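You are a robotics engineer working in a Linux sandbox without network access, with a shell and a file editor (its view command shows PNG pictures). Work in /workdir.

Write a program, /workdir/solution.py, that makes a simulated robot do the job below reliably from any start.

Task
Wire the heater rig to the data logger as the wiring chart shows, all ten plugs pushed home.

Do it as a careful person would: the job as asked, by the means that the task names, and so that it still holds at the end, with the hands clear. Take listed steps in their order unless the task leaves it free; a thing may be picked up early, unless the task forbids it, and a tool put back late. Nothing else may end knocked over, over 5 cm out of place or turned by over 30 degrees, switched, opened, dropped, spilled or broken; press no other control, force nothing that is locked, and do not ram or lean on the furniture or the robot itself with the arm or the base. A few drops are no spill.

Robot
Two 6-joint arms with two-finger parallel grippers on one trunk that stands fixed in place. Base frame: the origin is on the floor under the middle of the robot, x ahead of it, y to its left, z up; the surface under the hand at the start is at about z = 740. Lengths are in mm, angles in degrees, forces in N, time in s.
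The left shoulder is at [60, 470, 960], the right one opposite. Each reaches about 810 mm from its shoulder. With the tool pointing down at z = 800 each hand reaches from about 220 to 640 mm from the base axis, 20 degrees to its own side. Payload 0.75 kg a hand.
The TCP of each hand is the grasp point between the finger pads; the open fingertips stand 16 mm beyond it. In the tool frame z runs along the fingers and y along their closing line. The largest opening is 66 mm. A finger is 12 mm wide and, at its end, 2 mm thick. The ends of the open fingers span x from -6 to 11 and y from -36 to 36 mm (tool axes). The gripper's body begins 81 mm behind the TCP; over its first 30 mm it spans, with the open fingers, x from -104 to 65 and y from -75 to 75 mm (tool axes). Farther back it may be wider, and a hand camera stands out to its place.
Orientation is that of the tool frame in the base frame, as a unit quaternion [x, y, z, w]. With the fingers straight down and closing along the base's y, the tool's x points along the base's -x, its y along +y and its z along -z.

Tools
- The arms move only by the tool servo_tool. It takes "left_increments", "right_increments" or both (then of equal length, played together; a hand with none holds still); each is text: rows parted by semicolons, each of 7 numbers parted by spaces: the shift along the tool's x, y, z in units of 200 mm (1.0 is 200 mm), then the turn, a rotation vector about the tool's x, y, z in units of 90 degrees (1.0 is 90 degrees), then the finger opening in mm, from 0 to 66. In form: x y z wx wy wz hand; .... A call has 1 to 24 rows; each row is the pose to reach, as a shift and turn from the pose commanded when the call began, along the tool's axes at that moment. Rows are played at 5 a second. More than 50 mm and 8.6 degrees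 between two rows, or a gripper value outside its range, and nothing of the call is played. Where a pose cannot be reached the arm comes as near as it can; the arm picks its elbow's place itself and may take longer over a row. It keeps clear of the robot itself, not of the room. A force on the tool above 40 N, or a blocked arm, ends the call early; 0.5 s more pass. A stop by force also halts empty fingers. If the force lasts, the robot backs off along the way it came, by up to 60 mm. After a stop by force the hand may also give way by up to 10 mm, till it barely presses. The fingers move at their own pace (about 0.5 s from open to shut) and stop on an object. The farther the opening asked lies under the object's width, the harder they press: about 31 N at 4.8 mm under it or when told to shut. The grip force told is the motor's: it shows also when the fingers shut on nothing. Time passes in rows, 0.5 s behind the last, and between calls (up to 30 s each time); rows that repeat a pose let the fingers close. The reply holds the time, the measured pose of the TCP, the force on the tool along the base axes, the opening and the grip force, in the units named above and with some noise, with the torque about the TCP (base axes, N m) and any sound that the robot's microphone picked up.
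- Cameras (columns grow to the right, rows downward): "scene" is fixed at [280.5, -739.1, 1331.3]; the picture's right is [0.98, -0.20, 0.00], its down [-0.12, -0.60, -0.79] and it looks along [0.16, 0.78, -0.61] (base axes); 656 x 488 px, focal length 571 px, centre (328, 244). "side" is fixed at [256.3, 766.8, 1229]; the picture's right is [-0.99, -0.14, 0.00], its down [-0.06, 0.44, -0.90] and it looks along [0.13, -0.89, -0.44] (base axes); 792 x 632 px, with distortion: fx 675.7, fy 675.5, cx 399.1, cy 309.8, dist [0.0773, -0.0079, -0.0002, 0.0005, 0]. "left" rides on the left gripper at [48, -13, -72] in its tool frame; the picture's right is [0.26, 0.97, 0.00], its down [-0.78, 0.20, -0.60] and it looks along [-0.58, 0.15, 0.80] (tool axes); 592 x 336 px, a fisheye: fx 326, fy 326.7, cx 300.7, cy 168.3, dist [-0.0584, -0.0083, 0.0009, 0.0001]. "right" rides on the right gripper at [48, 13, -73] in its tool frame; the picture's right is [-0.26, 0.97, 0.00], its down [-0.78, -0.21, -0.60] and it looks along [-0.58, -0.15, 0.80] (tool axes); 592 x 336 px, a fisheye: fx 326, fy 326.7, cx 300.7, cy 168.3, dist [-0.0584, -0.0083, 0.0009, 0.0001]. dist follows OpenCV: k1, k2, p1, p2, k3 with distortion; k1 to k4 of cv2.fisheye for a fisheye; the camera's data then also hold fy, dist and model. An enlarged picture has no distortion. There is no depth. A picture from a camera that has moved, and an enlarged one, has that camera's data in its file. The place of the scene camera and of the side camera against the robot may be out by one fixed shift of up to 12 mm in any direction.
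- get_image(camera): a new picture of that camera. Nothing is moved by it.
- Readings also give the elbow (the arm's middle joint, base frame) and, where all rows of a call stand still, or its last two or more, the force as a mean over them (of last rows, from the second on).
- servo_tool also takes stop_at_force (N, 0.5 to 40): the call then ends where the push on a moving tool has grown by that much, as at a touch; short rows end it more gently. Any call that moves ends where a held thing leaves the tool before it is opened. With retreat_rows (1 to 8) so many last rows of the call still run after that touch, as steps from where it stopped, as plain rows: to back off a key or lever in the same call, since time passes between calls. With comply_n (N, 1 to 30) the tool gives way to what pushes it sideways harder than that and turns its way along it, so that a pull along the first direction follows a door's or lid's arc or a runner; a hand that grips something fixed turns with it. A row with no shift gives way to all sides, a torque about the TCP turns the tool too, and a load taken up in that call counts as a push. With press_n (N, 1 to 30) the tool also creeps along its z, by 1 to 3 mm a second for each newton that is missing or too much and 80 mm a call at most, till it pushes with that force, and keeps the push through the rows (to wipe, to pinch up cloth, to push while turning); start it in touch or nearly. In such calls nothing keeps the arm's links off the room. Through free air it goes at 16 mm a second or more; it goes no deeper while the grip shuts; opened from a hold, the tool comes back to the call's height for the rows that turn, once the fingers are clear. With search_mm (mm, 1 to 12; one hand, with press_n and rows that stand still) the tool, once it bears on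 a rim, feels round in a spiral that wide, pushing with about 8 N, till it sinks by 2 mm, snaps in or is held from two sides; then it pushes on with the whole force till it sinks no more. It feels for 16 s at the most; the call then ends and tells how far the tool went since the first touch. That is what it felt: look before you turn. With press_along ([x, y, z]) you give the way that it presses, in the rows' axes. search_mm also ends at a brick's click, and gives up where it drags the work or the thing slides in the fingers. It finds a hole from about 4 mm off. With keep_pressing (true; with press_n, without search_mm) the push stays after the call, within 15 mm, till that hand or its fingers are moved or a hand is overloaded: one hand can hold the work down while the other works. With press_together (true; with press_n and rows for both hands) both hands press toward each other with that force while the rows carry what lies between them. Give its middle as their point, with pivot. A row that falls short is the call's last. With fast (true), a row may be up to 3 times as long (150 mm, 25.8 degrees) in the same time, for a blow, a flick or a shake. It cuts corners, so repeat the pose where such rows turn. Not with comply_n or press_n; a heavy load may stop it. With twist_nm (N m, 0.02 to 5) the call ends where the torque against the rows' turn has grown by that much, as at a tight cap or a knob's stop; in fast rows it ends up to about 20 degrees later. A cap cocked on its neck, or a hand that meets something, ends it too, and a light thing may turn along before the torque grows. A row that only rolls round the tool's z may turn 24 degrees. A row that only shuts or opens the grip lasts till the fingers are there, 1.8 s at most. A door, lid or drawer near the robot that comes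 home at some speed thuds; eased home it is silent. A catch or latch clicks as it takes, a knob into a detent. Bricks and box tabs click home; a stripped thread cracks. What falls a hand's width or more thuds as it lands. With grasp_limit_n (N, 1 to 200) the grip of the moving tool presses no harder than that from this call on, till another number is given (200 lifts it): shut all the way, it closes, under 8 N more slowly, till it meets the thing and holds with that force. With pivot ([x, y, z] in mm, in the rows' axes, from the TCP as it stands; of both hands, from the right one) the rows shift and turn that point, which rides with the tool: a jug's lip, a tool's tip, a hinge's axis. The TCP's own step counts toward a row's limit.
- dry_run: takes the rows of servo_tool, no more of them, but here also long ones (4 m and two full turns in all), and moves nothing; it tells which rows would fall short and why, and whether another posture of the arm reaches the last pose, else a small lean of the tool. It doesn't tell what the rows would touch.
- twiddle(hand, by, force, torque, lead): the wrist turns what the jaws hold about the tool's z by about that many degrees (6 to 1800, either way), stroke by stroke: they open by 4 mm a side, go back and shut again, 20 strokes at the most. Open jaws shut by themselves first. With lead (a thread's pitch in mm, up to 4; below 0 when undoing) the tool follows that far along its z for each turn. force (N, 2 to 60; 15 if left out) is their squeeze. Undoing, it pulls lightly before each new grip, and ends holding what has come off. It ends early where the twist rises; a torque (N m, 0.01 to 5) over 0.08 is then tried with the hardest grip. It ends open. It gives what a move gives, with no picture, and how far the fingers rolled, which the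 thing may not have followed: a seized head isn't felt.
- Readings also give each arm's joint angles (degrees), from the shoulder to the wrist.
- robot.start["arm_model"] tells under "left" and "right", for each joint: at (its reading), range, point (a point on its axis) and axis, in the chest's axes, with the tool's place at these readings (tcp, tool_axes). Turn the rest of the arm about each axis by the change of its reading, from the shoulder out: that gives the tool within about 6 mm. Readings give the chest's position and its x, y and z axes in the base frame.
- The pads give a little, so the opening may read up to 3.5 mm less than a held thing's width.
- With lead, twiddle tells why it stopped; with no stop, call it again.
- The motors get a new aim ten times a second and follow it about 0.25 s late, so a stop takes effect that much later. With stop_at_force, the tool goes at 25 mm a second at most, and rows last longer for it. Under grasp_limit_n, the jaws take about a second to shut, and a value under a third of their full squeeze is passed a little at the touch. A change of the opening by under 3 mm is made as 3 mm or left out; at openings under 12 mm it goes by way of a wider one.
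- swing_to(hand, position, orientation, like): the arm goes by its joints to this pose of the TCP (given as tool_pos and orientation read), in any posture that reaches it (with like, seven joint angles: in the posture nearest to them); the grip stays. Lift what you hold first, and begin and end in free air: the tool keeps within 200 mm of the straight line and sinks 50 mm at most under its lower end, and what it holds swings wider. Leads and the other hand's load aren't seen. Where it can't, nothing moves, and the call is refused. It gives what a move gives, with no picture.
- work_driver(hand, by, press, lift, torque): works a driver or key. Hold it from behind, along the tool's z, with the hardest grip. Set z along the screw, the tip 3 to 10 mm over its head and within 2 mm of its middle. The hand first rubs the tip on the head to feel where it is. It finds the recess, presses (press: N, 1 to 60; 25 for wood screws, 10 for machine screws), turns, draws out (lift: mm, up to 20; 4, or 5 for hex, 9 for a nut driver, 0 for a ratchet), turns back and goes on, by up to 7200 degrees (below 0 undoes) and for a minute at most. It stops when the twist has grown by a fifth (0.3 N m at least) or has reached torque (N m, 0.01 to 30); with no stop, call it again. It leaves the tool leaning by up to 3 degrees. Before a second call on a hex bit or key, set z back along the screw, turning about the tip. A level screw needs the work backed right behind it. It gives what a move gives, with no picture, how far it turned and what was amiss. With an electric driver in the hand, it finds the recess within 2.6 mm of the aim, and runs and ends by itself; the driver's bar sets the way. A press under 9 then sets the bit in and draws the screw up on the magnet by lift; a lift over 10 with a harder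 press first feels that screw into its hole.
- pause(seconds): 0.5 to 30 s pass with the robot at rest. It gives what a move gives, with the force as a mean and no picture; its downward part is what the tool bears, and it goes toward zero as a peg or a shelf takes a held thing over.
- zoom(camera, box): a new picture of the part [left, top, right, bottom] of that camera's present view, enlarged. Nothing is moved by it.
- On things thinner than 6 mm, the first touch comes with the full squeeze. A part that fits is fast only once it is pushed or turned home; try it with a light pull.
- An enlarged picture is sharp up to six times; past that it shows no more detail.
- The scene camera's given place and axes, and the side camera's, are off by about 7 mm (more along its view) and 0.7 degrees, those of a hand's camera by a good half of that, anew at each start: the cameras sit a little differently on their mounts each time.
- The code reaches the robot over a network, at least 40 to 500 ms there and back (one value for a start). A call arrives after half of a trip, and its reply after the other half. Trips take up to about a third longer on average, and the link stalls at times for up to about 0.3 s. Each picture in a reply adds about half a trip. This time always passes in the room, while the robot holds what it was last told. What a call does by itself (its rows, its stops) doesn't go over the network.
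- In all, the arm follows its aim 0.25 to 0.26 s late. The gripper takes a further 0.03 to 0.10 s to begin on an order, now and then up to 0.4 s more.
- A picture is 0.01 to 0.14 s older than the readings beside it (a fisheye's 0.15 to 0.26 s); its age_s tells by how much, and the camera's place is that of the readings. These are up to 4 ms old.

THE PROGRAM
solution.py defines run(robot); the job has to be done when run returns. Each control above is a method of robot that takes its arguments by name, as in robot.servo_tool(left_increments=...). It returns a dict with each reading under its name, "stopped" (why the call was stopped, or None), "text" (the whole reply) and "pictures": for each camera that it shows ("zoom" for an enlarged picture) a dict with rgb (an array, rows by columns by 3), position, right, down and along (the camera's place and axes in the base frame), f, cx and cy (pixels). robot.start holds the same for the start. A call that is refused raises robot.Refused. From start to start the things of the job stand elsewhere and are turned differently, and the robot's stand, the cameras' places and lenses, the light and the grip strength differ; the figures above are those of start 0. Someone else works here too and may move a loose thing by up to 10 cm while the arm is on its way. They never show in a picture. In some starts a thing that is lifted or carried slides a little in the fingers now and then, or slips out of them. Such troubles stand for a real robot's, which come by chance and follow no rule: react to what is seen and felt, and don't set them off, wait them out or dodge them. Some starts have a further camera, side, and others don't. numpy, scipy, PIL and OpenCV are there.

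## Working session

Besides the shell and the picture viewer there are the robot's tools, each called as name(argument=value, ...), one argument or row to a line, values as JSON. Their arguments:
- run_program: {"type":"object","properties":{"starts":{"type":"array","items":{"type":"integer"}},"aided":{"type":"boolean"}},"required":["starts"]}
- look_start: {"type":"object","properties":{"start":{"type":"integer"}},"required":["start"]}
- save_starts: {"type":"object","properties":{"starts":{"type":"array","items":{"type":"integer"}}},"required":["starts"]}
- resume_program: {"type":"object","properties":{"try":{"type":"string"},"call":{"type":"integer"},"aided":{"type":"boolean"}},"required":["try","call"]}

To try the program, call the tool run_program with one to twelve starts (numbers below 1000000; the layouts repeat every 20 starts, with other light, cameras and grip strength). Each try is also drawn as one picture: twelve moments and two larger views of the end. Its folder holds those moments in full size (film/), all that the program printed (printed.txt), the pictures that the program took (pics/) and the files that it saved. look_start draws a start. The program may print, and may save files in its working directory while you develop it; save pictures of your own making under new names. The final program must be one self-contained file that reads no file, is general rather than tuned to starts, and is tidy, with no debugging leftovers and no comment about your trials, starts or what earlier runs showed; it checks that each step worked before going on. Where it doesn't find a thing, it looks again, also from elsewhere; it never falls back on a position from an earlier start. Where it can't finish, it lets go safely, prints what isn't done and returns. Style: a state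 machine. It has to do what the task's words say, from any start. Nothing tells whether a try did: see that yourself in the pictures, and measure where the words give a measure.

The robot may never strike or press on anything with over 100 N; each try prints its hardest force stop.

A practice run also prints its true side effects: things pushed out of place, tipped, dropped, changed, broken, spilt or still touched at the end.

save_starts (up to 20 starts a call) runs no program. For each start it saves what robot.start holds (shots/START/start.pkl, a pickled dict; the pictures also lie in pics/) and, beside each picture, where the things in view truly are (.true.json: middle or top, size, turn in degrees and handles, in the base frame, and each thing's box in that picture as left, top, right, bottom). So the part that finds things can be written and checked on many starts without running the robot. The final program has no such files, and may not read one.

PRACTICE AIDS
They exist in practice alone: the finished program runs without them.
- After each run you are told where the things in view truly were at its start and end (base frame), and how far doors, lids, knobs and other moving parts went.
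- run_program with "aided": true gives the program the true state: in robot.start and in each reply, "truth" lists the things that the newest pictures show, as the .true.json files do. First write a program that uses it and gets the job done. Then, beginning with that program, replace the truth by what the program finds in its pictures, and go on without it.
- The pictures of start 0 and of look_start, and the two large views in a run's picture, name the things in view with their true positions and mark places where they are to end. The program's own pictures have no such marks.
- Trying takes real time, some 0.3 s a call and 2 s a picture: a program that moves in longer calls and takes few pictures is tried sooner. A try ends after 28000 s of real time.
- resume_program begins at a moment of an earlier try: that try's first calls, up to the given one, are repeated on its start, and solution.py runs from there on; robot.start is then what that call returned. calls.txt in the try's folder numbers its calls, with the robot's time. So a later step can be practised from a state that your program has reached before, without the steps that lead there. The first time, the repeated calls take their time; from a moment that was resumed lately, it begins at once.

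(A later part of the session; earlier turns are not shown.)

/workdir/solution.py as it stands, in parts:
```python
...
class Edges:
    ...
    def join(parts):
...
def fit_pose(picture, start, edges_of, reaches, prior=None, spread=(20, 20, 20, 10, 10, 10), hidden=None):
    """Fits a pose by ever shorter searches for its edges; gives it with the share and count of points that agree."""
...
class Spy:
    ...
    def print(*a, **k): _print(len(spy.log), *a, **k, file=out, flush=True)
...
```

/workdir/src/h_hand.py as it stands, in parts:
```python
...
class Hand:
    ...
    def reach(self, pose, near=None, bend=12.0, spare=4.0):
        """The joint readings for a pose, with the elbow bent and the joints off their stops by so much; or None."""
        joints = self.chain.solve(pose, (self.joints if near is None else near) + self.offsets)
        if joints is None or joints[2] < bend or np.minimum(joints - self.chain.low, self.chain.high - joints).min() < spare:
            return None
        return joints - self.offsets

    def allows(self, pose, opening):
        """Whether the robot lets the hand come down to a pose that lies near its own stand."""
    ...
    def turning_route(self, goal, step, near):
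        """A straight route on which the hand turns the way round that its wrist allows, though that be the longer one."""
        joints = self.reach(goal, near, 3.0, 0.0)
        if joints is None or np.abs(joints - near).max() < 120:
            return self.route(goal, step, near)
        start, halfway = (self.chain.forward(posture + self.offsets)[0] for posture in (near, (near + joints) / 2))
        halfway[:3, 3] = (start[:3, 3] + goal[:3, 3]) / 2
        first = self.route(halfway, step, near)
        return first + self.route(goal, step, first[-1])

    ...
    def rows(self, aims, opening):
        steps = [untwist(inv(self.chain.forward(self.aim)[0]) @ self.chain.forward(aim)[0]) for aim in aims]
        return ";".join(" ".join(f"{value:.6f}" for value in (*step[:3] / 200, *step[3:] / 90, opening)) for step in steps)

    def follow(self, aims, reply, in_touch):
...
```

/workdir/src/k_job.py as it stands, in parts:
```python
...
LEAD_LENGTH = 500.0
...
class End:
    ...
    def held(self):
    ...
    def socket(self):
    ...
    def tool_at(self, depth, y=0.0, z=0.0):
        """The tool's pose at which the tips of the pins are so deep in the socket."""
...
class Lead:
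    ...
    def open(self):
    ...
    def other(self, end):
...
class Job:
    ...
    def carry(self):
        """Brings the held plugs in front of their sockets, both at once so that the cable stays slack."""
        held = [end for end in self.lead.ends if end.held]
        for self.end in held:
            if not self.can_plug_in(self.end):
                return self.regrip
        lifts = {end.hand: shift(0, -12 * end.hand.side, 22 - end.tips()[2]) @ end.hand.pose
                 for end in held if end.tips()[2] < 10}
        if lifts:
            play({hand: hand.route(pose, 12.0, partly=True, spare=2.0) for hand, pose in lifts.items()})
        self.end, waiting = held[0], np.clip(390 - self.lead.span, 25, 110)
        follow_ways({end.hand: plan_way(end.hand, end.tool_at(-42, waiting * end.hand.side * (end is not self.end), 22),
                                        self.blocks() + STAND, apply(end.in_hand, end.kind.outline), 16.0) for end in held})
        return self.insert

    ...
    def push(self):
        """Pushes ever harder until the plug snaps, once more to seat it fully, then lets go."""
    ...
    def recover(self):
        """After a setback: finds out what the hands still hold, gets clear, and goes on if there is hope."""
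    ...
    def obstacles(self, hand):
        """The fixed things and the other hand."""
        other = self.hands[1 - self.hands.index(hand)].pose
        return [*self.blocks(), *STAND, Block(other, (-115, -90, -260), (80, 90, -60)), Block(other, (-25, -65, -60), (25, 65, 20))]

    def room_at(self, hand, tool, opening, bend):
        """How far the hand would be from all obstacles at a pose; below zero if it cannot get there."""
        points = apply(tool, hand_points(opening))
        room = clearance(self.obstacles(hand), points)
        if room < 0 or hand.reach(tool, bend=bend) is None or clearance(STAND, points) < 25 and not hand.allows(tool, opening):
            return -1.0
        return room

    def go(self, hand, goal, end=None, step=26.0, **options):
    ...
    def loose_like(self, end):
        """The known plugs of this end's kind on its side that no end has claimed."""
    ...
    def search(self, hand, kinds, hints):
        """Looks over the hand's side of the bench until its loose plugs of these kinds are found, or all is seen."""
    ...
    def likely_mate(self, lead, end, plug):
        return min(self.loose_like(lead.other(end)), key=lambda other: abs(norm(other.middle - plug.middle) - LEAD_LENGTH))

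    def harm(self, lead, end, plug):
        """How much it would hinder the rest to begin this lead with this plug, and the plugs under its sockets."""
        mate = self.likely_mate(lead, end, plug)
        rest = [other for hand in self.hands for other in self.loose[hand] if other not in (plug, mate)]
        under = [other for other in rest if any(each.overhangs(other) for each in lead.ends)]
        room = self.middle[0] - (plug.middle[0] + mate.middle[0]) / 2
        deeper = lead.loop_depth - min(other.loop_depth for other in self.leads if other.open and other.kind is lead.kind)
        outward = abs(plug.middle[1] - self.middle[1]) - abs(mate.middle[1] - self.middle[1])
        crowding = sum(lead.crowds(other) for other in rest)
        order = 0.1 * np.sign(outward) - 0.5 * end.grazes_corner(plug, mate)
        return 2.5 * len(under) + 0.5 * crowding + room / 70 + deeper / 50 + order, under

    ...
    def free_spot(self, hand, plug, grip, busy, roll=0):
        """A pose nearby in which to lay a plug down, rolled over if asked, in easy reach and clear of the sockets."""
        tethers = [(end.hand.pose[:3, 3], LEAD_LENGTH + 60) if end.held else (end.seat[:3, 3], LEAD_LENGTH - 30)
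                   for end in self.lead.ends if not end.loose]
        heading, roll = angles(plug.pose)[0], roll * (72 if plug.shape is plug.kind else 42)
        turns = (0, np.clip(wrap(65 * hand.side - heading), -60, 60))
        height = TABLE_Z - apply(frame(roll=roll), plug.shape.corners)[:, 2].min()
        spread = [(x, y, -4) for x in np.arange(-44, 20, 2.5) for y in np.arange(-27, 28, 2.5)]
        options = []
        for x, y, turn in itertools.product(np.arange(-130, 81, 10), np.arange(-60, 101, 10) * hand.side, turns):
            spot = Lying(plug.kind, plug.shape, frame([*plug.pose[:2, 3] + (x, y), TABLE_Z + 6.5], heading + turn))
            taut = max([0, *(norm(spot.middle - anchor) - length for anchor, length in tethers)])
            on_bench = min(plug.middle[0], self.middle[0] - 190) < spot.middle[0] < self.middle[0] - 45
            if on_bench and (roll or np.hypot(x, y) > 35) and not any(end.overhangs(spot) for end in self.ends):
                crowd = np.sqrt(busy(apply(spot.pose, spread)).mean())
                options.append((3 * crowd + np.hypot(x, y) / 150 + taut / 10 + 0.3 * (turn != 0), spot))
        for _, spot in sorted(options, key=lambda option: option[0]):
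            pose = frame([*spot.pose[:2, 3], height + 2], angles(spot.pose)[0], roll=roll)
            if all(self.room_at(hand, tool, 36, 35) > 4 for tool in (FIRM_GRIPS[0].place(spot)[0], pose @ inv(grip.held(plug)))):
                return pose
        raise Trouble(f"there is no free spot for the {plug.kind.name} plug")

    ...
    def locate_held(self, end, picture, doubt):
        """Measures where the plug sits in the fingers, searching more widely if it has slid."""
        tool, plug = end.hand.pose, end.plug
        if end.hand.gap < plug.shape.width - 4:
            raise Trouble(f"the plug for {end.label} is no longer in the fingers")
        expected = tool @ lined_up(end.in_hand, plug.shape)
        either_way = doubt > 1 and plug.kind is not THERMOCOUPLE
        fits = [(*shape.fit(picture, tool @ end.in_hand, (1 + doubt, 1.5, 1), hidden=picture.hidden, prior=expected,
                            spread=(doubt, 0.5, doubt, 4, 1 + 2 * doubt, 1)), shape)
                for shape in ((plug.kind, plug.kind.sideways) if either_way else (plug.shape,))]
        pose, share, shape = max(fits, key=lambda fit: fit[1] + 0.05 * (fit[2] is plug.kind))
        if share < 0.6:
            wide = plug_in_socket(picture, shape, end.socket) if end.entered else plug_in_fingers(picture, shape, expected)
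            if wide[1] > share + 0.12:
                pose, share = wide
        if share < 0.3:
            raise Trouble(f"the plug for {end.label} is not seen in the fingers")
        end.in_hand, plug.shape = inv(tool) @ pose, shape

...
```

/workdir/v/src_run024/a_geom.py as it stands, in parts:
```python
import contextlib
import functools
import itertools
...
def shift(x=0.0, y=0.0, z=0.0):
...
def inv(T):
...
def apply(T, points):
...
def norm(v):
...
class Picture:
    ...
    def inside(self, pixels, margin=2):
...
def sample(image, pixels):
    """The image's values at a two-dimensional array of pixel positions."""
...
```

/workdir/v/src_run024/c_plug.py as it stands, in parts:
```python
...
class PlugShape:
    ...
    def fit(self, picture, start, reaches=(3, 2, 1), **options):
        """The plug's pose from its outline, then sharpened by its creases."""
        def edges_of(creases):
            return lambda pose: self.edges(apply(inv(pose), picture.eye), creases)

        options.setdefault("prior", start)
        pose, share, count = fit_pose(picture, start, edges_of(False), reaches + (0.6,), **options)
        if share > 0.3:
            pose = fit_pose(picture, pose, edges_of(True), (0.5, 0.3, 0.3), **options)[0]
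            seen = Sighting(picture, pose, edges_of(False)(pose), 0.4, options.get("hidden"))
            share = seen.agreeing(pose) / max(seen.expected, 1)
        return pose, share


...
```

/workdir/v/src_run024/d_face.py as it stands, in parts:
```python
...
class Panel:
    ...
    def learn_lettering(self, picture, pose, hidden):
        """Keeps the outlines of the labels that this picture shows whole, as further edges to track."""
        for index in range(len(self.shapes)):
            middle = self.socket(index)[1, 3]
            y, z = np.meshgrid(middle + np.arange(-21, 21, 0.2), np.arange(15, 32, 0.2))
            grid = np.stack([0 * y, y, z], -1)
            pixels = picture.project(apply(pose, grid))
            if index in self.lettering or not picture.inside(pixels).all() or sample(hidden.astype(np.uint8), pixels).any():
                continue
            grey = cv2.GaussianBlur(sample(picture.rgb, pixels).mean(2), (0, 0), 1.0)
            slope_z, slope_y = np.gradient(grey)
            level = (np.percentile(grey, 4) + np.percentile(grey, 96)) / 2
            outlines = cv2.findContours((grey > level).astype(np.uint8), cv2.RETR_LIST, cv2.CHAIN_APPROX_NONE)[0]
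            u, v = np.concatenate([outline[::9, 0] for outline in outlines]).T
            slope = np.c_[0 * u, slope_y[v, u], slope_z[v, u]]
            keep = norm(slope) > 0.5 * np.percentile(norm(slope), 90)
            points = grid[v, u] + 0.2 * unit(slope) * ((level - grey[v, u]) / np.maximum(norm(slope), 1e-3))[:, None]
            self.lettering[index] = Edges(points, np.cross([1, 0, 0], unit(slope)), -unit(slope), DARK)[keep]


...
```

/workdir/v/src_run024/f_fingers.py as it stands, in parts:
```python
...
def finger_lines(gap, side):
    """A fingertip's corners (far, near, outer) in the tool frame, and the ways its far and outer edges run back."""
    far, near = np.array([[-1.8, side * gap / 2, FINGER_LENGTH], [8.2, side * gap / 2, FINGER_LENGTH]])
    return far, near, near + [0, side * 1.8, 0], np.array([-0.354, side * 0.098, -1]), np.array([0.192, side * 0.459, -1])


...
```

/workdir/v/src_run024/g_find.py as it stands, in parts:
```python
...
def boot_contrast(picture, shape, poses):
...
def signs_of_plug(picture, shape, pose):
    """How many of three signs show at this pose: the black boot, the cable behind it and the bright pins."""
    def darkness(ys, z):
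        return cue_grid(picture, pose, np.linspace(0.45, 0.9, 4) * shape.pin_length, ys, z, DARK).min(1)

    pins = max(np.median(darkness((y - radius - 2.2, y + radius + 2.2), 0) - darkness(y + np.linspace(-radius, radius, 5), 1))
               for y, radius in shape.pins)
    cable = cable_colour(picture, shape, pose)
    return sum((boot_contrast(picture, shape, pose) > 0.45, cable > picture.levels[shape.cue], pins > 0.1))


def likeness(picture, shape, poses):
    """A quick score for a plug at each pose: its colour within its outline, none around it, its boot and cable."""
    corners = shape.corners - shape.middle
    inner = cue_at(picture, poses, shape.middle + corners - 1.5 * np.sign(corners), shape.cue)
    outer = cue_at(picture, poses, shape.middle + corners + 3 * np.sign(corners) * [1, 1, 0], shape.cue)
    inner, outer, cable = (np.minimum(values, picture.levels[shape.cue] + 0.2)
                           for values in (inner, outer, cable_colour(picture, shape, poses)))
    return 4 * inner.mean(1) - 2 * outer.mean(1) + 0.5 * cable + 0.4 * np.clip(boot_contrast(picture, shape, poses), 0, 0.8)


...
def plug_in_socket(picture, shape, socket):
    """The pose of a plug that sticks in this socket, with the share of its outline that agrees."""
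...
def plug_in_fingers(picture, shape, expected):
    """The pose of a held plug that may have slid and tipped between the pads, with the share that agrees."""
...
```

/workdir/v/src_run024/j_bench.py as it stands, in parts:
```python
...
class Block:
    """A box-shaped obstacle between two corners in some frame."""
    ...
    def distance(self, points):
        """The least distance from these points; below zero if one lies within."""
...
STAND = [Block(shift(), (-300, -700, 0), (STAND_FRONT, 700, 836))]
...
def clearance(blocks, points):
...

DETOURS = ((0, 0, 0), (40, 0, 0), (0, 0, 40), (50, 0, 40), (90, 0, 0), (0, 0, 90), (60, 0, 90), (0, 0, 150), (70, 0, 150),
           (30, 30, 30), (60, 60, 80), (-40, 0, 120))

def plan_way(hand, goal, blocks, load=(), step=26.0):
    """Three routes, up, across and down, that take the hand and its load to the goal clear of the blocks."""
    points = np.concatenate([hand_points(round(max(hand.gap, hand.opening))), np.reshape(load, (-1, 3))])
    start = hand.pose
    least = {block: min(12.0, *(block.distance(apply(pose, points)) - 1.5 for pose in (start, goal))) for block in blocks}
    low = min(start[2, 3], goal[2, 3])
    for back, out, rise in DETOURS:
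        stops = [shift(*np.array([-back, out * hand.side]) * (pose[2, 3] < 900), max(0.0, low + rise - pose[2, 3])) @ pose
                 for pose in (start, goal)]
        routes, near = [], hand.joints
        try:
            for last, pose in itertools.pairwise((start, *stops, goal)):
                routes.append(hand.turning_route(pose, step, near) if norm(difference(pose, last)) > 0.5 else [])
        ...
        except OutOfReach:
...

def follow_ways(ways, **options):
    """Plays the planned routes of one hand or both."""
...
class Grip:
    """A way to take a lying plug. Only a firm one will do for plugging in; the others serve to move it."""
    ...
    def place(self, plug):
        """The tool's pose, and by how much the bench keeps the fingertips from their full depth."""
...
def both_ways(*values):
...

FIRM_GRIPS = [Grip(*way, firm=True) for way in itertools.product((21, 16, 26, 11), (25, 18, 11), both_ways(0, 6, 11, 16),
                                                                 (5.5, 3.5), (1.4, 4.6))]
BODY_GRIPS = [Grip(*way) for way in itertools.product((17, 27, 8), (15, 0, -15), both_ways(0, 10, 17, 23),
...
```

```bash
cd /workdir && python3 - <<'EOF'
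def sub(p, a, b):
    s=open('src/'+p).read(); assert s.count(a)==1,(p,a,s.count(a)); open('src/'+p,'w').write(s.replace(a,b))
sub('a_geom.py','import contextlib\n','''"""Wires the heater rig to the data logger as the wiring chart shows.

The state machine (class Job) first finds both boxes and calibrates the hand cameras and joints against them. Then,
lead by lead: survey -> choose -> fetch -> pair -> fetch -> carry -> insert -> push -> carry -> insert -> push.
At the end it inspects every socket. Any step that fails its check leads to recover.
Lengths are in mm, angles in degrees and forces in N.
"""

import contextlib
''')
sub('c_plug.py','pose, share, count = fit_pose(picture, start, edges_of(False)','pose, share, _ = fit_pose(picture, start, edges_of(False)')
sub('d_face.py','''            if index in self.lettering or not picture.inside(pixels).all() or sample(hidden.astype(np.uint8), pixels).any():
''','''            whole = picture.inside(pixels).all() and not sample(hidden.astype(np.uint8), pixels).any()
            if index in self.lettering or not whole:
''')
sub('f_fingers.py','''    return far, near, near + [0, side * 1.8, 0], np.array([-0.354, side * 0.098, -1]), np.array([0.192, side * 0.459, -1])
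''','''    far_edge, outer_edge = np.array([[-0.354, side * 0.098, -1], [0.192, side * 0.459, -1]])
    return far, near, near + [0, side * 1.8, 0], far_edge, outer_edge
''')
sub('g_find.py','''    pins = max(np.median(darkness((y - radius - 2.2, y + radius + 2.2), 0) - darkness(y + np.linspace(-radius, radius, 5), 1))
               for y, radius in shape.pins)
''','''    pins = max(np.median(darkness((y - r - 2.2, y + r + 2.2), 0) - darkness(y + np.linspace(-r, r, 5), 1))
               for y, r in shape.pins)
''')
sub('g_find.py','''    return 4 * inner.mean(1) - 2 * outer.mean(1) + 0.5 * cable + 0.4 * np.clip(boot_contrast(picture, shape, poses), 0, 0.8)
''','''    boot = np.clip(boot_contrast(picture, shape, poses), 0, 0.8)
    return 4 * inner.mean(1) - 2 * outer.mean(1) + 0.5 * cable + 0.4 * boot
''')
sub('h_hand.py','''        if joints is None or joints[2] < bend or np.minimum(joints - self.chain.low, self.chain.high - joints).min() < spare:
            return None
''','''        if joints is None or joints[2] < bend:
            return None
        if np.minimum(joints - self.chain.low, self.chain.high - joints).min() < spare:
            return None
''')
sub('h_hand.py','"""A straight route on which the hand turns the way round that its wrist allows, though that be the longer one."""','"""A straight route on which the hand turns the way round that its wrist allows, even if that is longer."""')
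sub('h_hand.py','''        return ";".join(" ".join(f"{value:.6f}" for value in (*step[:3] / 200, *step[3:] / 90, opening)) for step in steps)
''','''        rows = [(*step[:3] / 200, *step[3:] / 90, opening) for step in steps]
        return ";".join(" ".join(f"{value:.6f}" for value in row) for row in rows)
''')
sub('j_bench.py','''DETOURS = ((0, 0, 0), (40, 0, 0), (0, 0, 40), (50, 0, 40), (90, 0, 0), (0, 0, 90), (60, 0, 90), (0, 0, 150), (70, 0, 150),
           (30, 30, 30), (60, 60, 80), (-40, 0, 120))''','''DETOURS = ((0, 0, 0), (40, 0, 0), (0, 0, 40), (50, 0, 40), (90, 0, 0), (0, 0, 90), (60, 0, 90), (0, 0, 150),
           (70, 0, 150), (30, 30, 30), (60, 60, 80), (-40, 0, 120))''')
sub('j_bench.py','''    least = {block: min(12.0, *(block.distance(apply(pose, points)) - 1.5 for pose in (start, goal))) for block in blocks}
''','''    least = {block: min(12.0, *(block.distance(apply(pose, points)) - 1.5 for pose in (start, goal)))
             for block in blocks}
''')
sub('j_bench.py','''        stops = [shift(*np.array([-back, out * hand.side]) * (pose[2, 3] < 900), max(0.0, low + rise - pose[2, 3])) @ pose
                 for pose in (start, goal)]
''','''        aside = np.array([-back, out * hand.side])
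        stops = [shift(*aside * (pose[2, 3] < 900), max(0.0, low + rise - pose[2, 3])) @ pose for pose in (start, goal)]
''')
sub('j_bench.py','''FIRM_GRIPS = [Grip(*way, firm=True) for way in itertools.product((21, 16, 26, 11), (25, 18, 11), both_ways(0, 6, 11, 16),
                                                                 (5.5, 3.5), (1.4, 4.6))]''','''FIRM_GRIPS = [Grip(*way, firm=True) for way in itertools.product((21, 16, 26, 11), (25, 18, 11),
                                                                 both_ways(0, 6, 11, 16), (5.5, 3.5), (1.4, 4.6))]''')
sub('k_job.py','''        follow_ways({end.hand: plan_way(end.hand, end.tool_at(-42, waiting * end.hand.side * (end is not self.end), 22),
                                        self.blocks() + STAND, apply(end.in_hand, end.kind.outline), 16.0) for end in held})
''','''        goals = {end: end.tool_at(-42, waiting * end.hand.side * (end is not self.end), 22) for end in held}
        blocks = self.blocks() + STAND
        follow_ways({end.hand: plan_way(end.hand, goal, blocks, apply(end.in_hand, end.kind.outline), 16.0)
                     for end, goal in goals.items()})
''')
sub('k_job.py','''        return [*self.blocks(), *STAND, Block(other, (-115, -90, -260), (80, 90, -60)), Block(other, (-25, -65, -60), (25, 65, 20))]
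''','''        body, fingers = Block(other, (-115, -90, -260), (80, 90, -60)), Block(other, (-25, -65, -60), (25, 65, 20))
        return [*self.blocks(), *STAND, body, fingers]
''')
sub('k_job.py','''        if room < 0 or hand.reach(tool, bend=bend) is None or clearance(STAND, points) < 25 and not hand.allows(tool, opening):
            return -1.0
        return room
''','''        if room < 0 or hand.reach(tool, bend=bend) is None:
            return -1.0
        return room if clearance(STAND, points) >= 25 or hand.allows(tool, opening) else -1.0
''')
sub('k_job.py','''        return min(self.loose_like(lead.other(end)), key=lambda other: abs(norm(other.middle - plug.middle) - LEAD_LENGTH))
''','''        others = self.loose_like(lead.other(end))
        return min(others, key=lambda other: abs(norm(other.middle - plug.middle) - LEAD_LENGTH))
''')
sub('k_job.py','''        deeper = lead.loop_depth - min(other.loop_depth for other in self.leads if other.open and other.kind is lead.kind)
''','''        alike = [other for other in self.leads if other.open and other.kind is lead.kind]
        deeper = lead.loop_depth - min(other.loop_depth for other in alike)
''')
sub('k_job.py','''            if all(self.room_at(hand, tool, 36, 35) > 4 for tool in (FIRM_GRIPS[0].place(spot)[0], pose @ inv(grip.held(plug)))):
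''','''            tools = FIRM_GRIPS[0].place(spot)[0], pose @ inv(grip.held(plug))
            if all(self.room_at(hand, tool, 36, 35) > 4 for tool in tools):
''')
sub('k_job.py','''            wide = plug_in_socket(picture, shape, end.socket) if end.entered else plug_in_fingers(picture, shape, expected)
''','''            search, near = (plug_in_socket, end.socket) if end.entered else (plug_in_fingers, expected)
            wide = search(picture, shape, near)
''')
EOF
cat src/*.py > solution.py && python3 -c "
import solution
s=open('solution.py').read()
print(s.count('\n'), max(map(len,s.split('\n'))))
" && grep -n "print(" solution.py && diff <(cat v/src_run024/*.py) solution.py | grep -c '^[<>]'; mkdir -p v/src_final1 && cp src/*.py v/src_final1/
```

```text
2162 120
1364:                print(f"{state.__name__}: {trouble}")
1424:        print(f"connecting {self.lead}")
1575:        print(f"{end.label}: {'snapped home' if end.home else 'pushed in, but no snap was heard'}")
1665:        print("not connected: " + ", ".join(undone) if undone else "all ten plugs are home")
86
```

run_program(
  starts=[200,201,202,203,204,205,206,207,208,209],
)

```text
start 200: the program ran to its end; ended at 776 s after 490 calls; force stops 0; side effects: none; picture: runs/025_start200/film.png
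truly, at the start (base frame, mm): thermocouple lead middle [314.0, -8.0, 742.0]; thermocouple plug middle [312.0, 242.0, 746.0], turned 0.0 degrees; thermocouple plug middle [315.0, -257.0, 746.0], turned -180.0 degrees; thermocouple lead middle [350.0, -82.0, 742.0]; thermocouple plug middle [358.0, 167.0, 746.0], turned 1.0 degrees; thermocouple plug middle [330.0, -330.0, 746.0], turned 175.0 degrees; thermocouple lead middle [395.0, 32.0, 742.0]; thermocouple plug middle [375.0, 280.0, 746.0], turned 4.0 degrees; thermocouple plug middle [412.0, -217.0, 746.0], turned -176.0 degrees; heater lead middle [438.0, -86.0, 743.0]; heater plug middle [491.0, 147.0, 746.0], turned -10.0 degrees; heater plug middle [425.0, -328.0, 746.0], turned 173.0 degrees; fan lead middle [459.0, 65.0, 742.0]; fan plug middle [450.0, 315.0, 746.0], turned 2.0 degrees; fan plug middle [471.0, -184.0, 746.0], turned -178.0 degrees
truly, at the end (base frame, mm): thermocouple lead middle [396.0, 17.0, 756.0]; thermocouple plug middle [522.0, 120.0, 776.0], turned -90.0 degrees; thermocouple plug middle [522.0, -80.0, 776.0], turned -90.0 degrees; thermocouple lead middle [421.0, 43.0, 757.0]; thermocouple plug middle [522.0, 210.0, 776.0], turned -90.0 degrees; thermocouple plug middle [522.0, -125.0, 776.0], turned -90.0 degrees; thermocouple lead middle [426.0, -10.0, 754.0]; thermocouple plug middle [522.0, 165.0, 776.0], turned -90.0 degrees; thermocouple plug middle [522.0, -170.0, 776.0], turned -90.0 degrees; heater lead middle [423.0, -85.0, 754.0]; heater plug middle [521.0, 75.0, 776.0], turned -90.0 degrees; heater plug middle [521.0, -260.0, 776.0], turned -90.0 degrees; fan lead middle [412.0, -71.0, 752.0]; fan plug middle [523.0, 30.0, 776.0], turned -90.0 degrees; fan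 plug middle [523.0, -215.0, 776.0], turned -90.0 degrees; antistatic foam pad middle [370.0, -720.0, 810.0]
connecting FAN to TACHO
TACHO: snapped home
FAN: snapped home
connecting HEATER to 24 V
HEATER: snapped home
24 V: snapped home
connecting FIN to CH 3
CH 3: snapped home
FIN: snapped home
connecting BASE to CH 2
BASE: snapped home
CH 2: snapped home
connecting AIR to CH 1
CH 1: snapped home
AIR: snapped home
all ten plugs are home

start 201: the program ran to its end; ended at 2077 s after 1219 calls; force stops 0; side effects: none; picture: runs/025_start201/film.png
truly, at the start (base frame, mm): thermocouple lead middle [268.0, -32.0, 742.0]; thermocouple plug middle [265.0, 218.0, 746.0], turned 1.0 degrees; thermocouple plug middle [271.0, -281.0, 746.0], turned -179.0 degrees; thermocouple lead middle [332.0, -119.0, 743.0]; thermocouple plug middle [322.0, 130.0, 746.0], turned 0.0 degrees; thermocouple plug middle [376.0, -363.0, 746.0], turned -164.0 degrees; thermocouple lead middle [368.0, -16.0, 742.0]; thermocouple plug middle [382.0, 232.0, 746.0], turned -3.0 degrees; thermocouple plug middle [403.0, -258.0, 746.0], turned -157.0 degrees; heater lead middle [349.0, -209.0, 743.0]; heater plug middle [385.0, 30.0, 746.0], turned 3.0 degrees; heater plug middle [305.0, -451.0, 746.0], turned 171.0 degrees; fan lead middle [461.0, 6.0, 742.0]; fan plug middle [480.0, 255.0, 746.0], turned -4.0 degrees; fan plug middle [444.0, -243.0, 746.0], turned 176.0 degrees; wiring chart middle [696.0, -136.0, 906.0], turned -91.0 degrees
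truly, at the end (base frame, mm): thermocouple lead middle [346.0, -31.0, 756.0]; thermocouple plug middle [472.0, 70.0, 776.0], turned -90.0 degrees; thermocouple plug middle [472.0, -130.0, 776.0], turned -89.0 degrees; thermocouple lead middle [374.0, -57.0, 756.0]; thermocouple plug middle [472.0, 115.0, 776.0], turned -90.0 degrees; thermocouple plug middle [472.0, -220.0, 776.0], turned -90.0 degrees; thermocouple lead middle [376.0, -13.0, 752.0]; thermocouple plug middle [472.0, 160.0, 776.0], turned -90.0 degrees; thermocouple plug middle [472.0, -175.0, 776.0], turned -90.0 degrees; heater lead middle [376.0, -138.0, 753.0]; heater plug middle [471.0, 25.0, 776.0], turned -90.0 degrees; heater plug middle [471.0, -310.0, 776.0], turned -90.0 degrees; fan lead middle [355.0, -70.0, 754.0]; fan plug middle [314.0, 106.0, 747.0], turned -116.0 degrees; fan plug middle [473.0, -265.0, 776.0], turned -90.0 degrees; wiring chart middle [696.0, -136.0, 906.0], turned -91.0 degrees
connecting FAN to TACHO
TACHO: snapped home
fetch: the plug for FAN was not found
fetch: the blue plug is not where it was
fetch: the blue plug is not where it was
fetch: the plug for FAN was not found
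fetch: the plug for FAN was not found
fetch: the blue plug is not where it was
fetch: the blue plug is not where it was
fetch: the blue plug is not where it was
fetch: the blue plug is not where it was
fetch: the blue plug is not where it was
fetch: the blue plug is not where it was
fetch: the plug for FAN was not found
fetch: the blue plug is not where it was
fetch: the plug for FAN was not found
fetch: the plug for FAN was not found
connecting BASE to CH 2
fetch: stopped in row 6 (right hand): the held thing left the tool; the commanded pose is now the measured one
BASE: snapped home
CH 2: snapped home
connecting HEATER to 24 V
HEATER: snapped home
24 V: snapped home
connecting FIN to CH 3
FIN: snapped home
CH 3: snapped home
connecting AIR to CH 1
CH 1: snapped home
AIR: snapped home
fetch: the plug for FAN was not found
fetch: the plug for FAN was not found
fetch: the plug for FAN was not found
fetch: the plug for FAN was not found
fetch: the plug for FAN was not found
fetch: the plug for FAN was not found
fetch: the plug for FAN was not found
fetch: the plug for FAN was not found
fetch: the plug for FAN was not found
fetch: the plug for FAN was not found
fetch: the plug for FAN was not found
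fetch: the plug for FAN was not found
fetch: the plug for FAN was not found
fetch: the plug for FAN was not found
fetch: the plug for FAN was not found
fetch: the plug for FAN was not found
not connected: TACHO to FAN

start 202: the program ran to its end; ended at 923 s after 585 calls; force stops 0; side effects: none; picture: runs/025_start202/film.png
truly, at the start (base frame, mm): thermocouple lead middle [377.0, 117.0, 742.0]; thermocouple plug middle [430.0, 361.0, 746.0], turned -12.0 degrees; thermocouple plug middle [323.0, -127.0, 746.0], turned 168.0 degrees; thermocouple lead middle [379.0, -90.0, 743.0]; thermocouple plug middle [404.0, 157.0, 747.0], turned -14.0 degrees; thermocouple plug middle [383.0, -339.0, 746.0], turned -179.0 degrees; thermocouple lead middle [388.0, 30.0, 743.0]; thermocouple plug middle [361.0, 276.0, 746.0], turned 1.0 degrees; thermocouple plug middle [402.0, -217.0, 746.0], turned -178.0 degrees; heater lead middle [481.0, -174.0, 743.0]; heater plug middle [528.0, 68.0, 746.0], turned -11.0 degrees; heater plug middle [450.0, -419.0, 746.0], turned 173.0 degrees; fan lead middle [496.0, 28.0, 742.0]; fan plug middle [482.0, 278.0, 746.0], turned 3.0 degrees; fan plug middle [513.0, -221.0, 746.0], turned -177.0 degrees; wiring chart middle [756.0, -77.0, 906.0], turned -91.0 degrees
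truly, at the end (base frame, mm): thermocouple lead middle [413.0, 47.0, 758.0]; thermocouple plug middle [522.0, 120.0, 776.0], turned -90.0 degrees; thermocouple plug middle [522.0, -80.0, 776.0], turned -90.0 degrees; thermocouple lead middle [422.0, 39.0, 754.0]; thermocouple plug middle [522.0, 210.0, 776.0], turned -90.0 degrees; thermocouple plug middle [522.0, -125.0, 776.0], turned -90.0 degrees; thermocouple lead middle [425.0, -11.0, 757.0]; thermocouple plug middle [522.0, 165.0, 776.0], turned -90.0 degrees; thermocouple plug middle [522.0, -170.0, 776.0], turned -90.0 degrees; heater lead middle [424.0, -95.0, 754.0]; heater plug middle [521.0, 75.0, 776.0], turned -90.0 degrees; heater plug middle [521.0, -260.0, 776.0], turned -90.0 degrees; fan lead middle [442.0, -92.0, 766.0]; fan plug middle [523.0, 30.0, 776.0], turned -90.0 degrees; fan plug middle [523.0, -215.0, 776.0], turned -90.0 degrees; antistatic foam pad middle [370.0, -720.0, 810.0]
connecting BASE to CH 2
BASE: snapped home
CH 2: snapped home
connecting HEATER to 24 V
HEATER: snapped home
24 V: snapped home
connecting FAN to TACHO
FAN: snapped home
TACHO: snapped home
connecting FIN to CH 3
CH 3: snapped home
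FIN: snapped home
connecting AIR to CH 1
CH 1: snapped home
AIR: snapped home
all ten plugs are home

start 203: the program ran to its end; ended at 914 s after 522 calls; force stops 0; side effects: none; picture: runs/025_start203/film.png
truly, at the start (base frame, mm): thermocouple lead middle [328.0, 15.0, 742.0]; thermocouple plug middle [320.0, 264.0, 746.0], turned 2.0 degrees; thermocouple plug middle [337.0, -234.0, 746.0], turned -178.0 degrees; thermocouple lead middle [413.0, -148.0, 742.0]; thermocouple plug middle [373.0, 98.0, 746.0], turned 12.0 degrees; thermocouple plug middle [454.0, -394.0, 746.0], turned -171.0 degrees; thermocouple lead middle [456.0, -28.0, 742.0]; thermocouple plug middle [435.0, 220.0, 746.0], turned 7.0 degrees; thermocouple plug middle [473.0, -277.0, 746.0], turned -176.0 degrees; heater lead middle [470.0, -131.0, 743.0]; heater plug middle [406.0, 107.0, 746.0], turned 21.0 degrees; heater plug middle [509.0, -376.0, 746.0], turned -172.0 degrees; fan lead middle [498.0, 59.0, 742.0]; fan plug middle [492.0, 309.0, 746.0], turned 2.0 degrees; fan plug middle [507.0, -191.0, 746.0], turned -178.0 degrees
truly, at the end (base frame, mm): thermocouple lead middle [396.0, 19.0, 756.0]; thermocouple plug middle [522.0, 120.0, 776.0], turned -90.0 degrees; thermocouple plug middle [522.0, -80.0, 776.0], turned -90.0 degrees; thermocouple lead middle [425.0, 32.0, 756.0]; thermocouple plug middle [522.0, 210.0, 776.0], turned -90.0 degrees; thermocouple plug middle [522.0, -125.0, 776.0], turned -90.0 degrees; thermocouple lead middle [425.0, -10.0, 757.0]; thermocouple plug middle [522.0, 165.0, 776.0], turned -90.0 degrees; thermocouple plug middle [522.0, -170.0, 776.0], turned -90.0 degrees; heater lead middle [423.0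, -88.0, 752.0]; heater plug middle [521.0, 75.0, 776.0], turned -90.0 degrees; heater plug middle [521.0, -260.0, 776.0], turned -90.0 degrees; fan lead middle [416.0, -74.0, 758.0]; fan plug middle [523.0, 30.0, 776.0], turned -90.0 degrees; fan plug middle [523.0, -215.0, 776.0], turned -90.0 degrees; antistatic foam pad middle [370.0, -720.0, 810.0]
connecting FAN to TACHO
TACHO: snapped home
FAN: snapped home
connecting HEATER to 24 V
HEATER: snapped home
24 V: snapped home
connecting FIN to CH 3
FIN: snapped home
CH 3: snapped home
connecting BASE to CH 2
insert: the plug for BASE is no longer in the fingers
BASE: snapped home
CH 2: snapped home
connecting AIR to CH 1
CH 1: snapped home
AIR: snapped home
all ten plugs are home

start 204: the program ran to its end; ended at 740 s after 506 calls; force stops 0; side effects: none; picture: runs/025_start204/film.png
truly, at the start (base frame, mm): thermocouple lead middle [324.0, 25.0, 742.0]; thermocouple plug middle [319.0, 275.0, 746.0], turned 1.0 degrees; thermocouple plug middle [328.0, -224.0, 746.0], turned -179.0 degrees; thermocouple lead middle [356.0, -104.0, 742.0]; thermocouple plug middle [373.0, 145.0, 746.0], turned -4.0 degrees; thermocouple plug middle [340.0, -353.0, 746.0], turned 176.0 degrees; thermocouple lead middle [419.0, 21.0, 742.0]; thermocouple plug middle [428.0, 269.0, 746.0], turned -10.0 degrees; thermocouple plug middle [414.0, -228.0, 746.0], turned 178.0 degrees; heater lead middle [440.0, -73.0, 742.0]; heater plug middle [438.0, 175.0, 746.0], turned 4.0 degrees; heater plug middle [443.0, -321.0, 746.0], turned -179.0 degrees; fan lead middle [493.0, -62.0, 742.0]; fan plug middle [509.0, 187.0, 746.0], turned -3.0 degrees; fan plug middle [479.0, -312.0, 746.0], turned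 177.0 degrees
truly, at the end (base frame, mm): thermocouple lead middle [396.0, 18.0, 756.0]; thermocouple plug middle [522.0, 120.0, 776.0], turned -90.0 degrees; thermocouple plug middle [522.0, -80.0, 776.0], turned -90.0 degrees; thermocouple lead middle [420.0, 43.0, 759.0]; thermocouple plug middle [522.0, 210.0, 776.0], turned -90.0 degrees; thermocouple plug middle [522.0, -125.0, 776.0], turned -90.0 degrees; thermocouple lead middle [425.0, 0.0, 753.0]; thermocouple plug middle [522.0, 165.0, 776.0], turned -90.0 degrees; thermocouple plug middle [522.0, -170.0, 776.0], turned -90.0 degrees; heater lead middle [434.0, -91.0, 753.0]; heater plug middle [521.0, 75.0, 776.0], turned -90.0 degrees; heater plug middle [521.0, -260.0, 776.0], turned -90.0 degrees; fan lead middle [423.0, -63.0, 754.0]; fan plug middle [523.0, 30.0, 776.0], turned -90.0 degrees; fan plug middle [523.0, -215.0, 776.0], turned -90.0 degrees; antistatic foam pad middle [370.0, -720.0, 810.0]
connecting FAN to TACHO
FAN: snapped home
TACHO: snapped home
connecting HEATER to 24 V
HEATER: snapped home
24 V: snapped home
connecting FIN to CH 3
CH 3: snapped home
FIN: snapped home
connecting BASE to CH 2
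BASE: snapped home
CH 2: snapped home
connecting AIR to CH 1
CH 1: snapped home
AIR: snapped home
all ten plugs are home

start 205: the program ran to its end; ended at 943 s after 559 calls; force stops 0; side effects: none; picture: runs/025_start205/film.png
truly, at the start (base frame, mm): thermocouple lead middle [324.0, 63.0, 742.0]; thermocouple plug middle [329.0, 312.0, 746.0], turned -1.0 degrees; thermocouple plug middle [319.0, -187.0, 746.0], turned 179.0 degrees; thermocouple lead middle [357.0, -64.0, 742.0]; thermocouple plug middle [364.0, 185.0, 746.0], turned -1.0 degrees; thermocouple plug middle [353.0, -313.0, 746.0], turned 179.0 degrees; thermocouple lead middle [390.0, 21.0, 742.0]; thermocouple plug middle [382.0, 270.0, 746.0], turned 2.0 degrees; thermocouple plug middle [395.0, -228.0, 746.0], turned -178.0 degrees; heater lead middle [512.0, -109.0, 742.0]; heater plug middle [484.0, 137.0, 746.0], turned 6.0 degrees; heater plug middle [540.0, -355.0, 746.0], turned -174.0 degrees; fan lead middle [487.0, 16.0, 742.0]; fan plug middle [464.0, 265.0, 746.0], turned 5.0 degrees; fan plug middle [511.0, -233.0, 746.0], turned -175.0 degrees
truly, at the end (base frame, mm): thermocouple lead middle [396.0, 18.0, 756.0]; thermocouple plug middle [522.0, 120.0, 776.0], turned -90.0 degrees; thermocouple plug middle [522.0, -80.0, 776.0], turned -90.0 degrees; thermocouple lead middle [421.0, 44.0, 759.0]; thermocouple plug middle [522.0, 210.0, 776.0], turned -90.0 degrees; thermocouple plug middle [522.0, -125.0, 776.0], turned -90.0 degrees; thermocouple lead middle [424.0, -5.0, 755.0]; thermocouple plug middle [522.0, 165.0, 776.0], turned -90.0 degrees; thermocouple plug middle [522.0, -170.0, 776.0], turned -90.0 degrees; heater lead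 middle [425.0, -89.0, 752.0]; heater plug middle [521.0, 75.0, 776.0], turned -90.0 degrees; heater plug middle [521.0, -260.0, 776.0], turned -90.0 degrees; fan lead middle [418.0, -68.0, 754.0]; fan plug middle [523.0, 30.0, 776.0], turned -90.0 degrees; fan plug middle [523.0, -215.0, 776.0], turned -90.0 degrees; antistatic foam pad middle [370.0, -720.0, 810.0]
connecting FAN to TACHO
TACHO: snapped home
FAN: snapped home
connecting HEATER to 24 V
24 V: snapped home
HEATER: snapped home
connecting FIN to CH 3
CH 3: snapped home
FIN: snapped home
connecting BASE to CH 2
BASE: snapped home
CH 2: snapped home
connecting AIR to CH 1
CH 1: snapped home
AIR: snapped home
CH 1: pushed in, but no snap was heard
all ten plugs are home

start 206: the program ran to its end; ended at 884 s after 510 calls; force stops 0; side effects: none; picture: runs/025_start206/film.png
truly, at the start (base frame, mm): thermocouple lead middle [349.0, -32.0, 742.0]; thermocouple plug middle [364.0, 217.0, 746.0], turned -3.0 degrees; thermocouple plug middle [334.0, -281.0, 746.0], turned 177.0 degrees; thermocouple lead middle [475.0, -197.0, 743.0]; thermocouple plug middle [518.0, 47.0, 747.0], turned -16.0 degrees; thermocouple plug middle [452.0, -446.0, 746.0], turned 175.0 degrees; thermocouple lead middle [432.0, 27.0, 743.0]; thermocouple plug middle [472.0, 270.0, 746.0], turned -8.0 degrees; thermocouple plug middle [404.0, -217.0, 746.0], turned 178.0 degrees; heater lead middle [414.0, -113.0, 744.0]; heater plug middle [428.0, 132.0, 746.0], turned -13.0 degrees; heater plug middle [413.0, -361.0, 746.0], turned 179.0 degrees; fan lead middle [494.0, -109.0, 742.0]; fan plug middle [492.0, 141.0, 746.0], turned 0.0 degrees; fan plug middle [494.0, -358.0, 746.0], turned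 -180.0 degrees
truly, at the end (base frame, mm): thermocouple lead middle [422.0, -8.0, 756.0]; thermocouple plug middle [522.0, 160.0, 776.0], turned -90.0 degrees; thermocouple plug middle [522.0, -175.0, 776.0], turned -90.0 degrees; thermocouple lead middle [428.0, -70.0, 755.0]; thermocouple plug middle [522.0, 70.0, 776.0], turned -90.0 degrees; thermocouple plug middle [522.0, -130.0, 776.0], turned -90.0 degrees; thermocouple lead middle [442.0, -56.0, 753.0]; thermocouple plug middle [522.0, 115.0, 776.0], turned -90.0 degrees; thermocouple plug middle [522.0, -220.0, 776.0], turned -90.0 degrees; heater lead middle [438.0, -154.0, 752.0]; heater plug middle [521.0, 25.0, 776.0], turned -90.0 degrees; heater plug middle [521.0, -310.0, 776.0], turned -90.0 degrees; fan lead middle [431.0, -168.0, 754.0]; fan plug middle [523.0, -20.0, 776.0], turned -90.0 degrees; fan plug middle [523.0, -265.0, 776.0], turned -90.0 degrees
connecting AIR to CH 1
AIR: snapped home
CH 1: snapped home
connecting FAN to TACHO
FAN: snapped home
TACHO: snapped home
connecting FIN to CH 3
CH 3: snapped home
FIN: snapped home
connecting HEATER to 24 V
HEATER: snapped home
24 V: snapped home
connecting BASE to CH 2
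CH 2: snapped home
BASE: snapped home
all ten plugs are home

start 207: the program ran to its end; ended at 980 s after 578 calls; force stops 0; side effects: none; picture: runs/025_start207/film.png
truly, at the start (base frame, mm): thermocouple lead middle [227.0, 49.0, 742.0]; thermocouple plug middle [227.0, 298.0, 746.0], turned 0.0 degrees; thermocouple plug middle [226.0, -201.0, 746.0], turned 180.0 degrees; thermocouple lead middle [248.0, -26.0, 742.0]; thermocouple plug middle [260.0, 222.0, 746.0], turned -3.0 degrees; thermocouple plug middle [237.0, -276.0, 746.0], turned 176.0 degrees; thermocouple lead middle [307.0, 79.0, 742.0]; thermocouple plug middle [312.0, 329.0, 746.0], turned -1.0 degrees; thermocouple plug middle [300.0, -170.0, 746.0], turned 179.0 degrees; heater lead middle [368.0, -111.0, 743.0]; heater plug middle [389.0, 135.0, 747.0], turned -4.0 degrees; heater plug middle [346.0, -358.0, 746.0], turned 175.0 degrees; fan lead middle [388.0, 2.0, 742.0]; fan plug middle [377.0, 252.0, 746.0], turned 3.0 degrees; fan plug middle [402.0, -247.0, 746.0], turned -177.0 degrees; wiring chart middle [652.0, -124.0, 906.0], turned -89.0 degrees
truly, at the end (base frame, mm): thermocouple lead middle [296.0, 18.0, 756.0]; thermocouple plug middle [422.0, 120.0, 776.0], turned -90.0 degrees; thermocouple plug middle [422.0, -80.0, 776.0], turned -90.0 degrees; thermocouple lead middle [322.0, 40.0, 755.0]; thermocouple plug middle [422.0, 210.0, 776.0], turned -90.0 degrees; thermocouple plug middle [422.0, -125.0, 776.0], turned -90.0 degrees; thermocouple lead middle [322.0, -5.0, 755.0]; thermocouple plug middle [422.0, 165.0, 776.0], turned -90.0 degrees; thermocouple plug middle [422.0, -170.0, 776.0], turned -90.0 degrees; heater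 lead middle [334.0, -104.0, 752.0]; heater plug middle [421.0, 75.0, 776.0], turned -90.0 degrees; heater plug middle [421.0, -260.0, 776.0], turned -90.0 degrees; fan lead middle [340.0, -48.0, 757.0]; fan plug middle [423.0, 30.0, 776.0], turned -90.0 degrees; fan plug middle [423.0, -215.0, 776.0], turned -90.0 degrees; wiring chart middle [652.0, -124.0, 906.0], turned -89.0 degrees
connecting FAN to TACHO
TACHO: snapped home
FAN: snapped home
connecting HEATER to 24 V
HEATER: snapped home
24 V: snapped home
connecting FIN to CH 3
CH 3: snapped home
FIN: snapped home
connecting BASE to CH 2
CH 2: snapped home
BASE: snapped home
connecting AIR to CH 1
CH 1: snapped home
AIR: snapped home
all ten plugs are home

start 208: the program ran to its end; ended at 780 s after 480 calls; force stops 0; side effects: none; picture: runs/025_start208/film.png
truly, at the start (base frame, mm): thermocouple lead middle [271.0, -72.0, 742.0]; thermocouple plug middle [266.0, 178.0, 746.0], turned 1.0 degrees; thermocouple plug middle [275.0, -321.0, 746.0], turned -179.0 degrees; thermocouple lead middle [331.0, -72.0, 742.0]; thermocouple plug middle [333.0, 178.0, 746.0], turned 0.0 degrees; thermocouple plug middle [331.0, -321.0, 746.0], turned 180.0 degrees; thermocouple lead middle [357.0, 18.0, 742.0]; thermocouple plug middle [351.0, 268.0, 746.0], turned 1.0 degrees; thermocouple plug middle [361.0, -231.0, 746.0], turned -179.0 degrees; heater lead middle [416.0, -137.0, 742.0]; heater plug middle [388.0, 109.0, 746.0], turned 6.0 degrees; heater plug middle [442.0, -383.0, 746.0], turned -174.0 degrees; fan lead middle [430.0, 67.0, 743.0]; fan plug middle [439.0, 316.0, 746.0], turned -2.0 degrees; fan plug middle [390.0, -178.0, 747.0], turned 157.0 degrees; wiring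 chart middle [716.0, -37.0, 906.0], turned -92.0 degrees
truly, at the end (base frame, mm): thermocouple lead middle [346.0, 25.0, 756.0]; thermocouple plug middle [472.0, 120.0, 776.0], turned -90.0 degrees; thermocouple plug middle [472.0, -80.0, 776.0], turned -90.0 degrees; thermocouple lead middle [372.0, 44.0, 756.0]; thermocouple plug middle [472.0, 210.0, 776.0], turned -90.0 degrees; thermocouple plug middle [472.0, -125.0, 776.0], turned -90.0 degrees; thermocouple lead middle [372.0, -5.0, 755.0]; thermocouple plug middle [472.0, 165.0, 776.0], turned -90.0 degrees; thermocouple plug middle [472.0, -170.0, 776.0], turned -90.0 degrees; heater lead middle [377.0, -91.0, 753.0]; heater plug middle [471.0, 75.0, 776.0], turned -90.0 degrees; heater plug middle [471.0, -260.0, 776.0], turned -90.0 degrees; fan lead middle [370.0, -64.0, 754.0]; fan plug middle [473.0, 30.0, 776.0], turned -90.0 degrees; fan plug middle [473.0, -215.0, 776.0], turned -90.0 degrees; antistatic foam pad middle [320.0, -720.0, 810.0]
connecting FAN to TACHO
TACHO: snapped home
FAN: snapped home
connecting HEATER to 24 V
HEATER: snapped home
24 V: snapped home
connecting FIN to CH 3
CH 3: snapped home
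FIN: snapped home
connecting BASE to CH 2
BASE: snapped home
CH 2: snapped home
connecting AIR to CH 1
AIR: snapped home
CH 1: snapped home
all ten plugs are home

start 209: the program ran to its end; ended at 779 s after 494 calls; force stops 0; side effects: none; picture: runs/025_start209/film.png
truly, at the start (base frame, mm): thermocouple lead middle [279.0, 6.0, 742.0]; thermocouple plug middle [286.0, 255.0, 746.0], turned -1.0 degrees; thermocouple plug middle [273.0, -243.0, 746.0], turned 178.0 degrees; thermocouple lead middle [317.0, -113.0, 742.0]; thermocouple plug middle [322.0, 136.0, 746.0], turned -1.0 degrees; thermocouple plug middle [315.0, -363.0, 746.0], turned 179.0 degrees; thermocouple lead middle [343.0, 33.0, 742.0]; thermocouple plug middle [342.0, 283.0, 746.0], turned 0.0 degrees; thermocouple plug middle [342.0, -216.0, 746.0], turned -180.0 degrees; heater lead middle [440.0, -129.0, 742.0]; heater plug middle [453.0, 118.0, 746.0], turned -3.0 degrees; heater plug middle [431.0, -377.0, 746.0], turned 177.0 degrees; fan lead middle [468.0, 77.0, 742.0]; fan plug middle [485.0, 326.0, 746.0], turned -4.0 degrees; fan plug middle [454.0, -173.0, 746.0], turned 177.0 degrees
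truly, at the end (base frame, mm): thermocouple lead middle [346.0, 20.0, 756.0]; thermocouple plug middle [472.0, 120.0, 776.0], turned -90.0 degrees; thermocouple plug middle [472.0, -80.0, 776.0], turned -90.0 degrees; thermocouple lead middle [372.0, 44.0, 755.0]; thermocouple plug middle [472.0, 210.0, 776.0], turned -90.0 degrees; thermocouple plug middle [472.0, -125.0, 776.0], turned -90.0 degrees; thermocouple lead middle [372.0, -3.0, 754.0]; thermocouple plug middle [472.0, 165.0, 776.0], turned -90.0 degrees; thermocouple plug middle [472.0, -170.0, 776.0], turned -90.0 degrees; heater lead middle [396.0, -101.0, 753.0]; heater plug middle [471.0, 75.0, 776.0], turned -90.0 degrees; heater plug middle [471.0, -260.0, 776.0], turned -90.0 degrees; fan lead middle [376.0, -60.0, 755.0]; fan plug middle [473.0, 30.0, 776.0], turned -90.0 degrees; fan plug middle [473.0, -215.0, 776.0], turned -90.0 degrees; antistatic foam pad middle [320.0, -720.0, 810.0]
connecting FAN to TACHO
TACHO: snapped home
FAN: snapped home
connecting HEATER to 24 V
HEATER: snapped home
24 V: snapped home
connecting FIN to CH 3
CH 3: snapped home
FIN: snapped home
connecting BASE to CH 2
BASE: snapped home
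CH 2: snapped home
connecting AIR to CH 1
CH 1: snapped home
AIR: snapped home
all ten plugs are home
```

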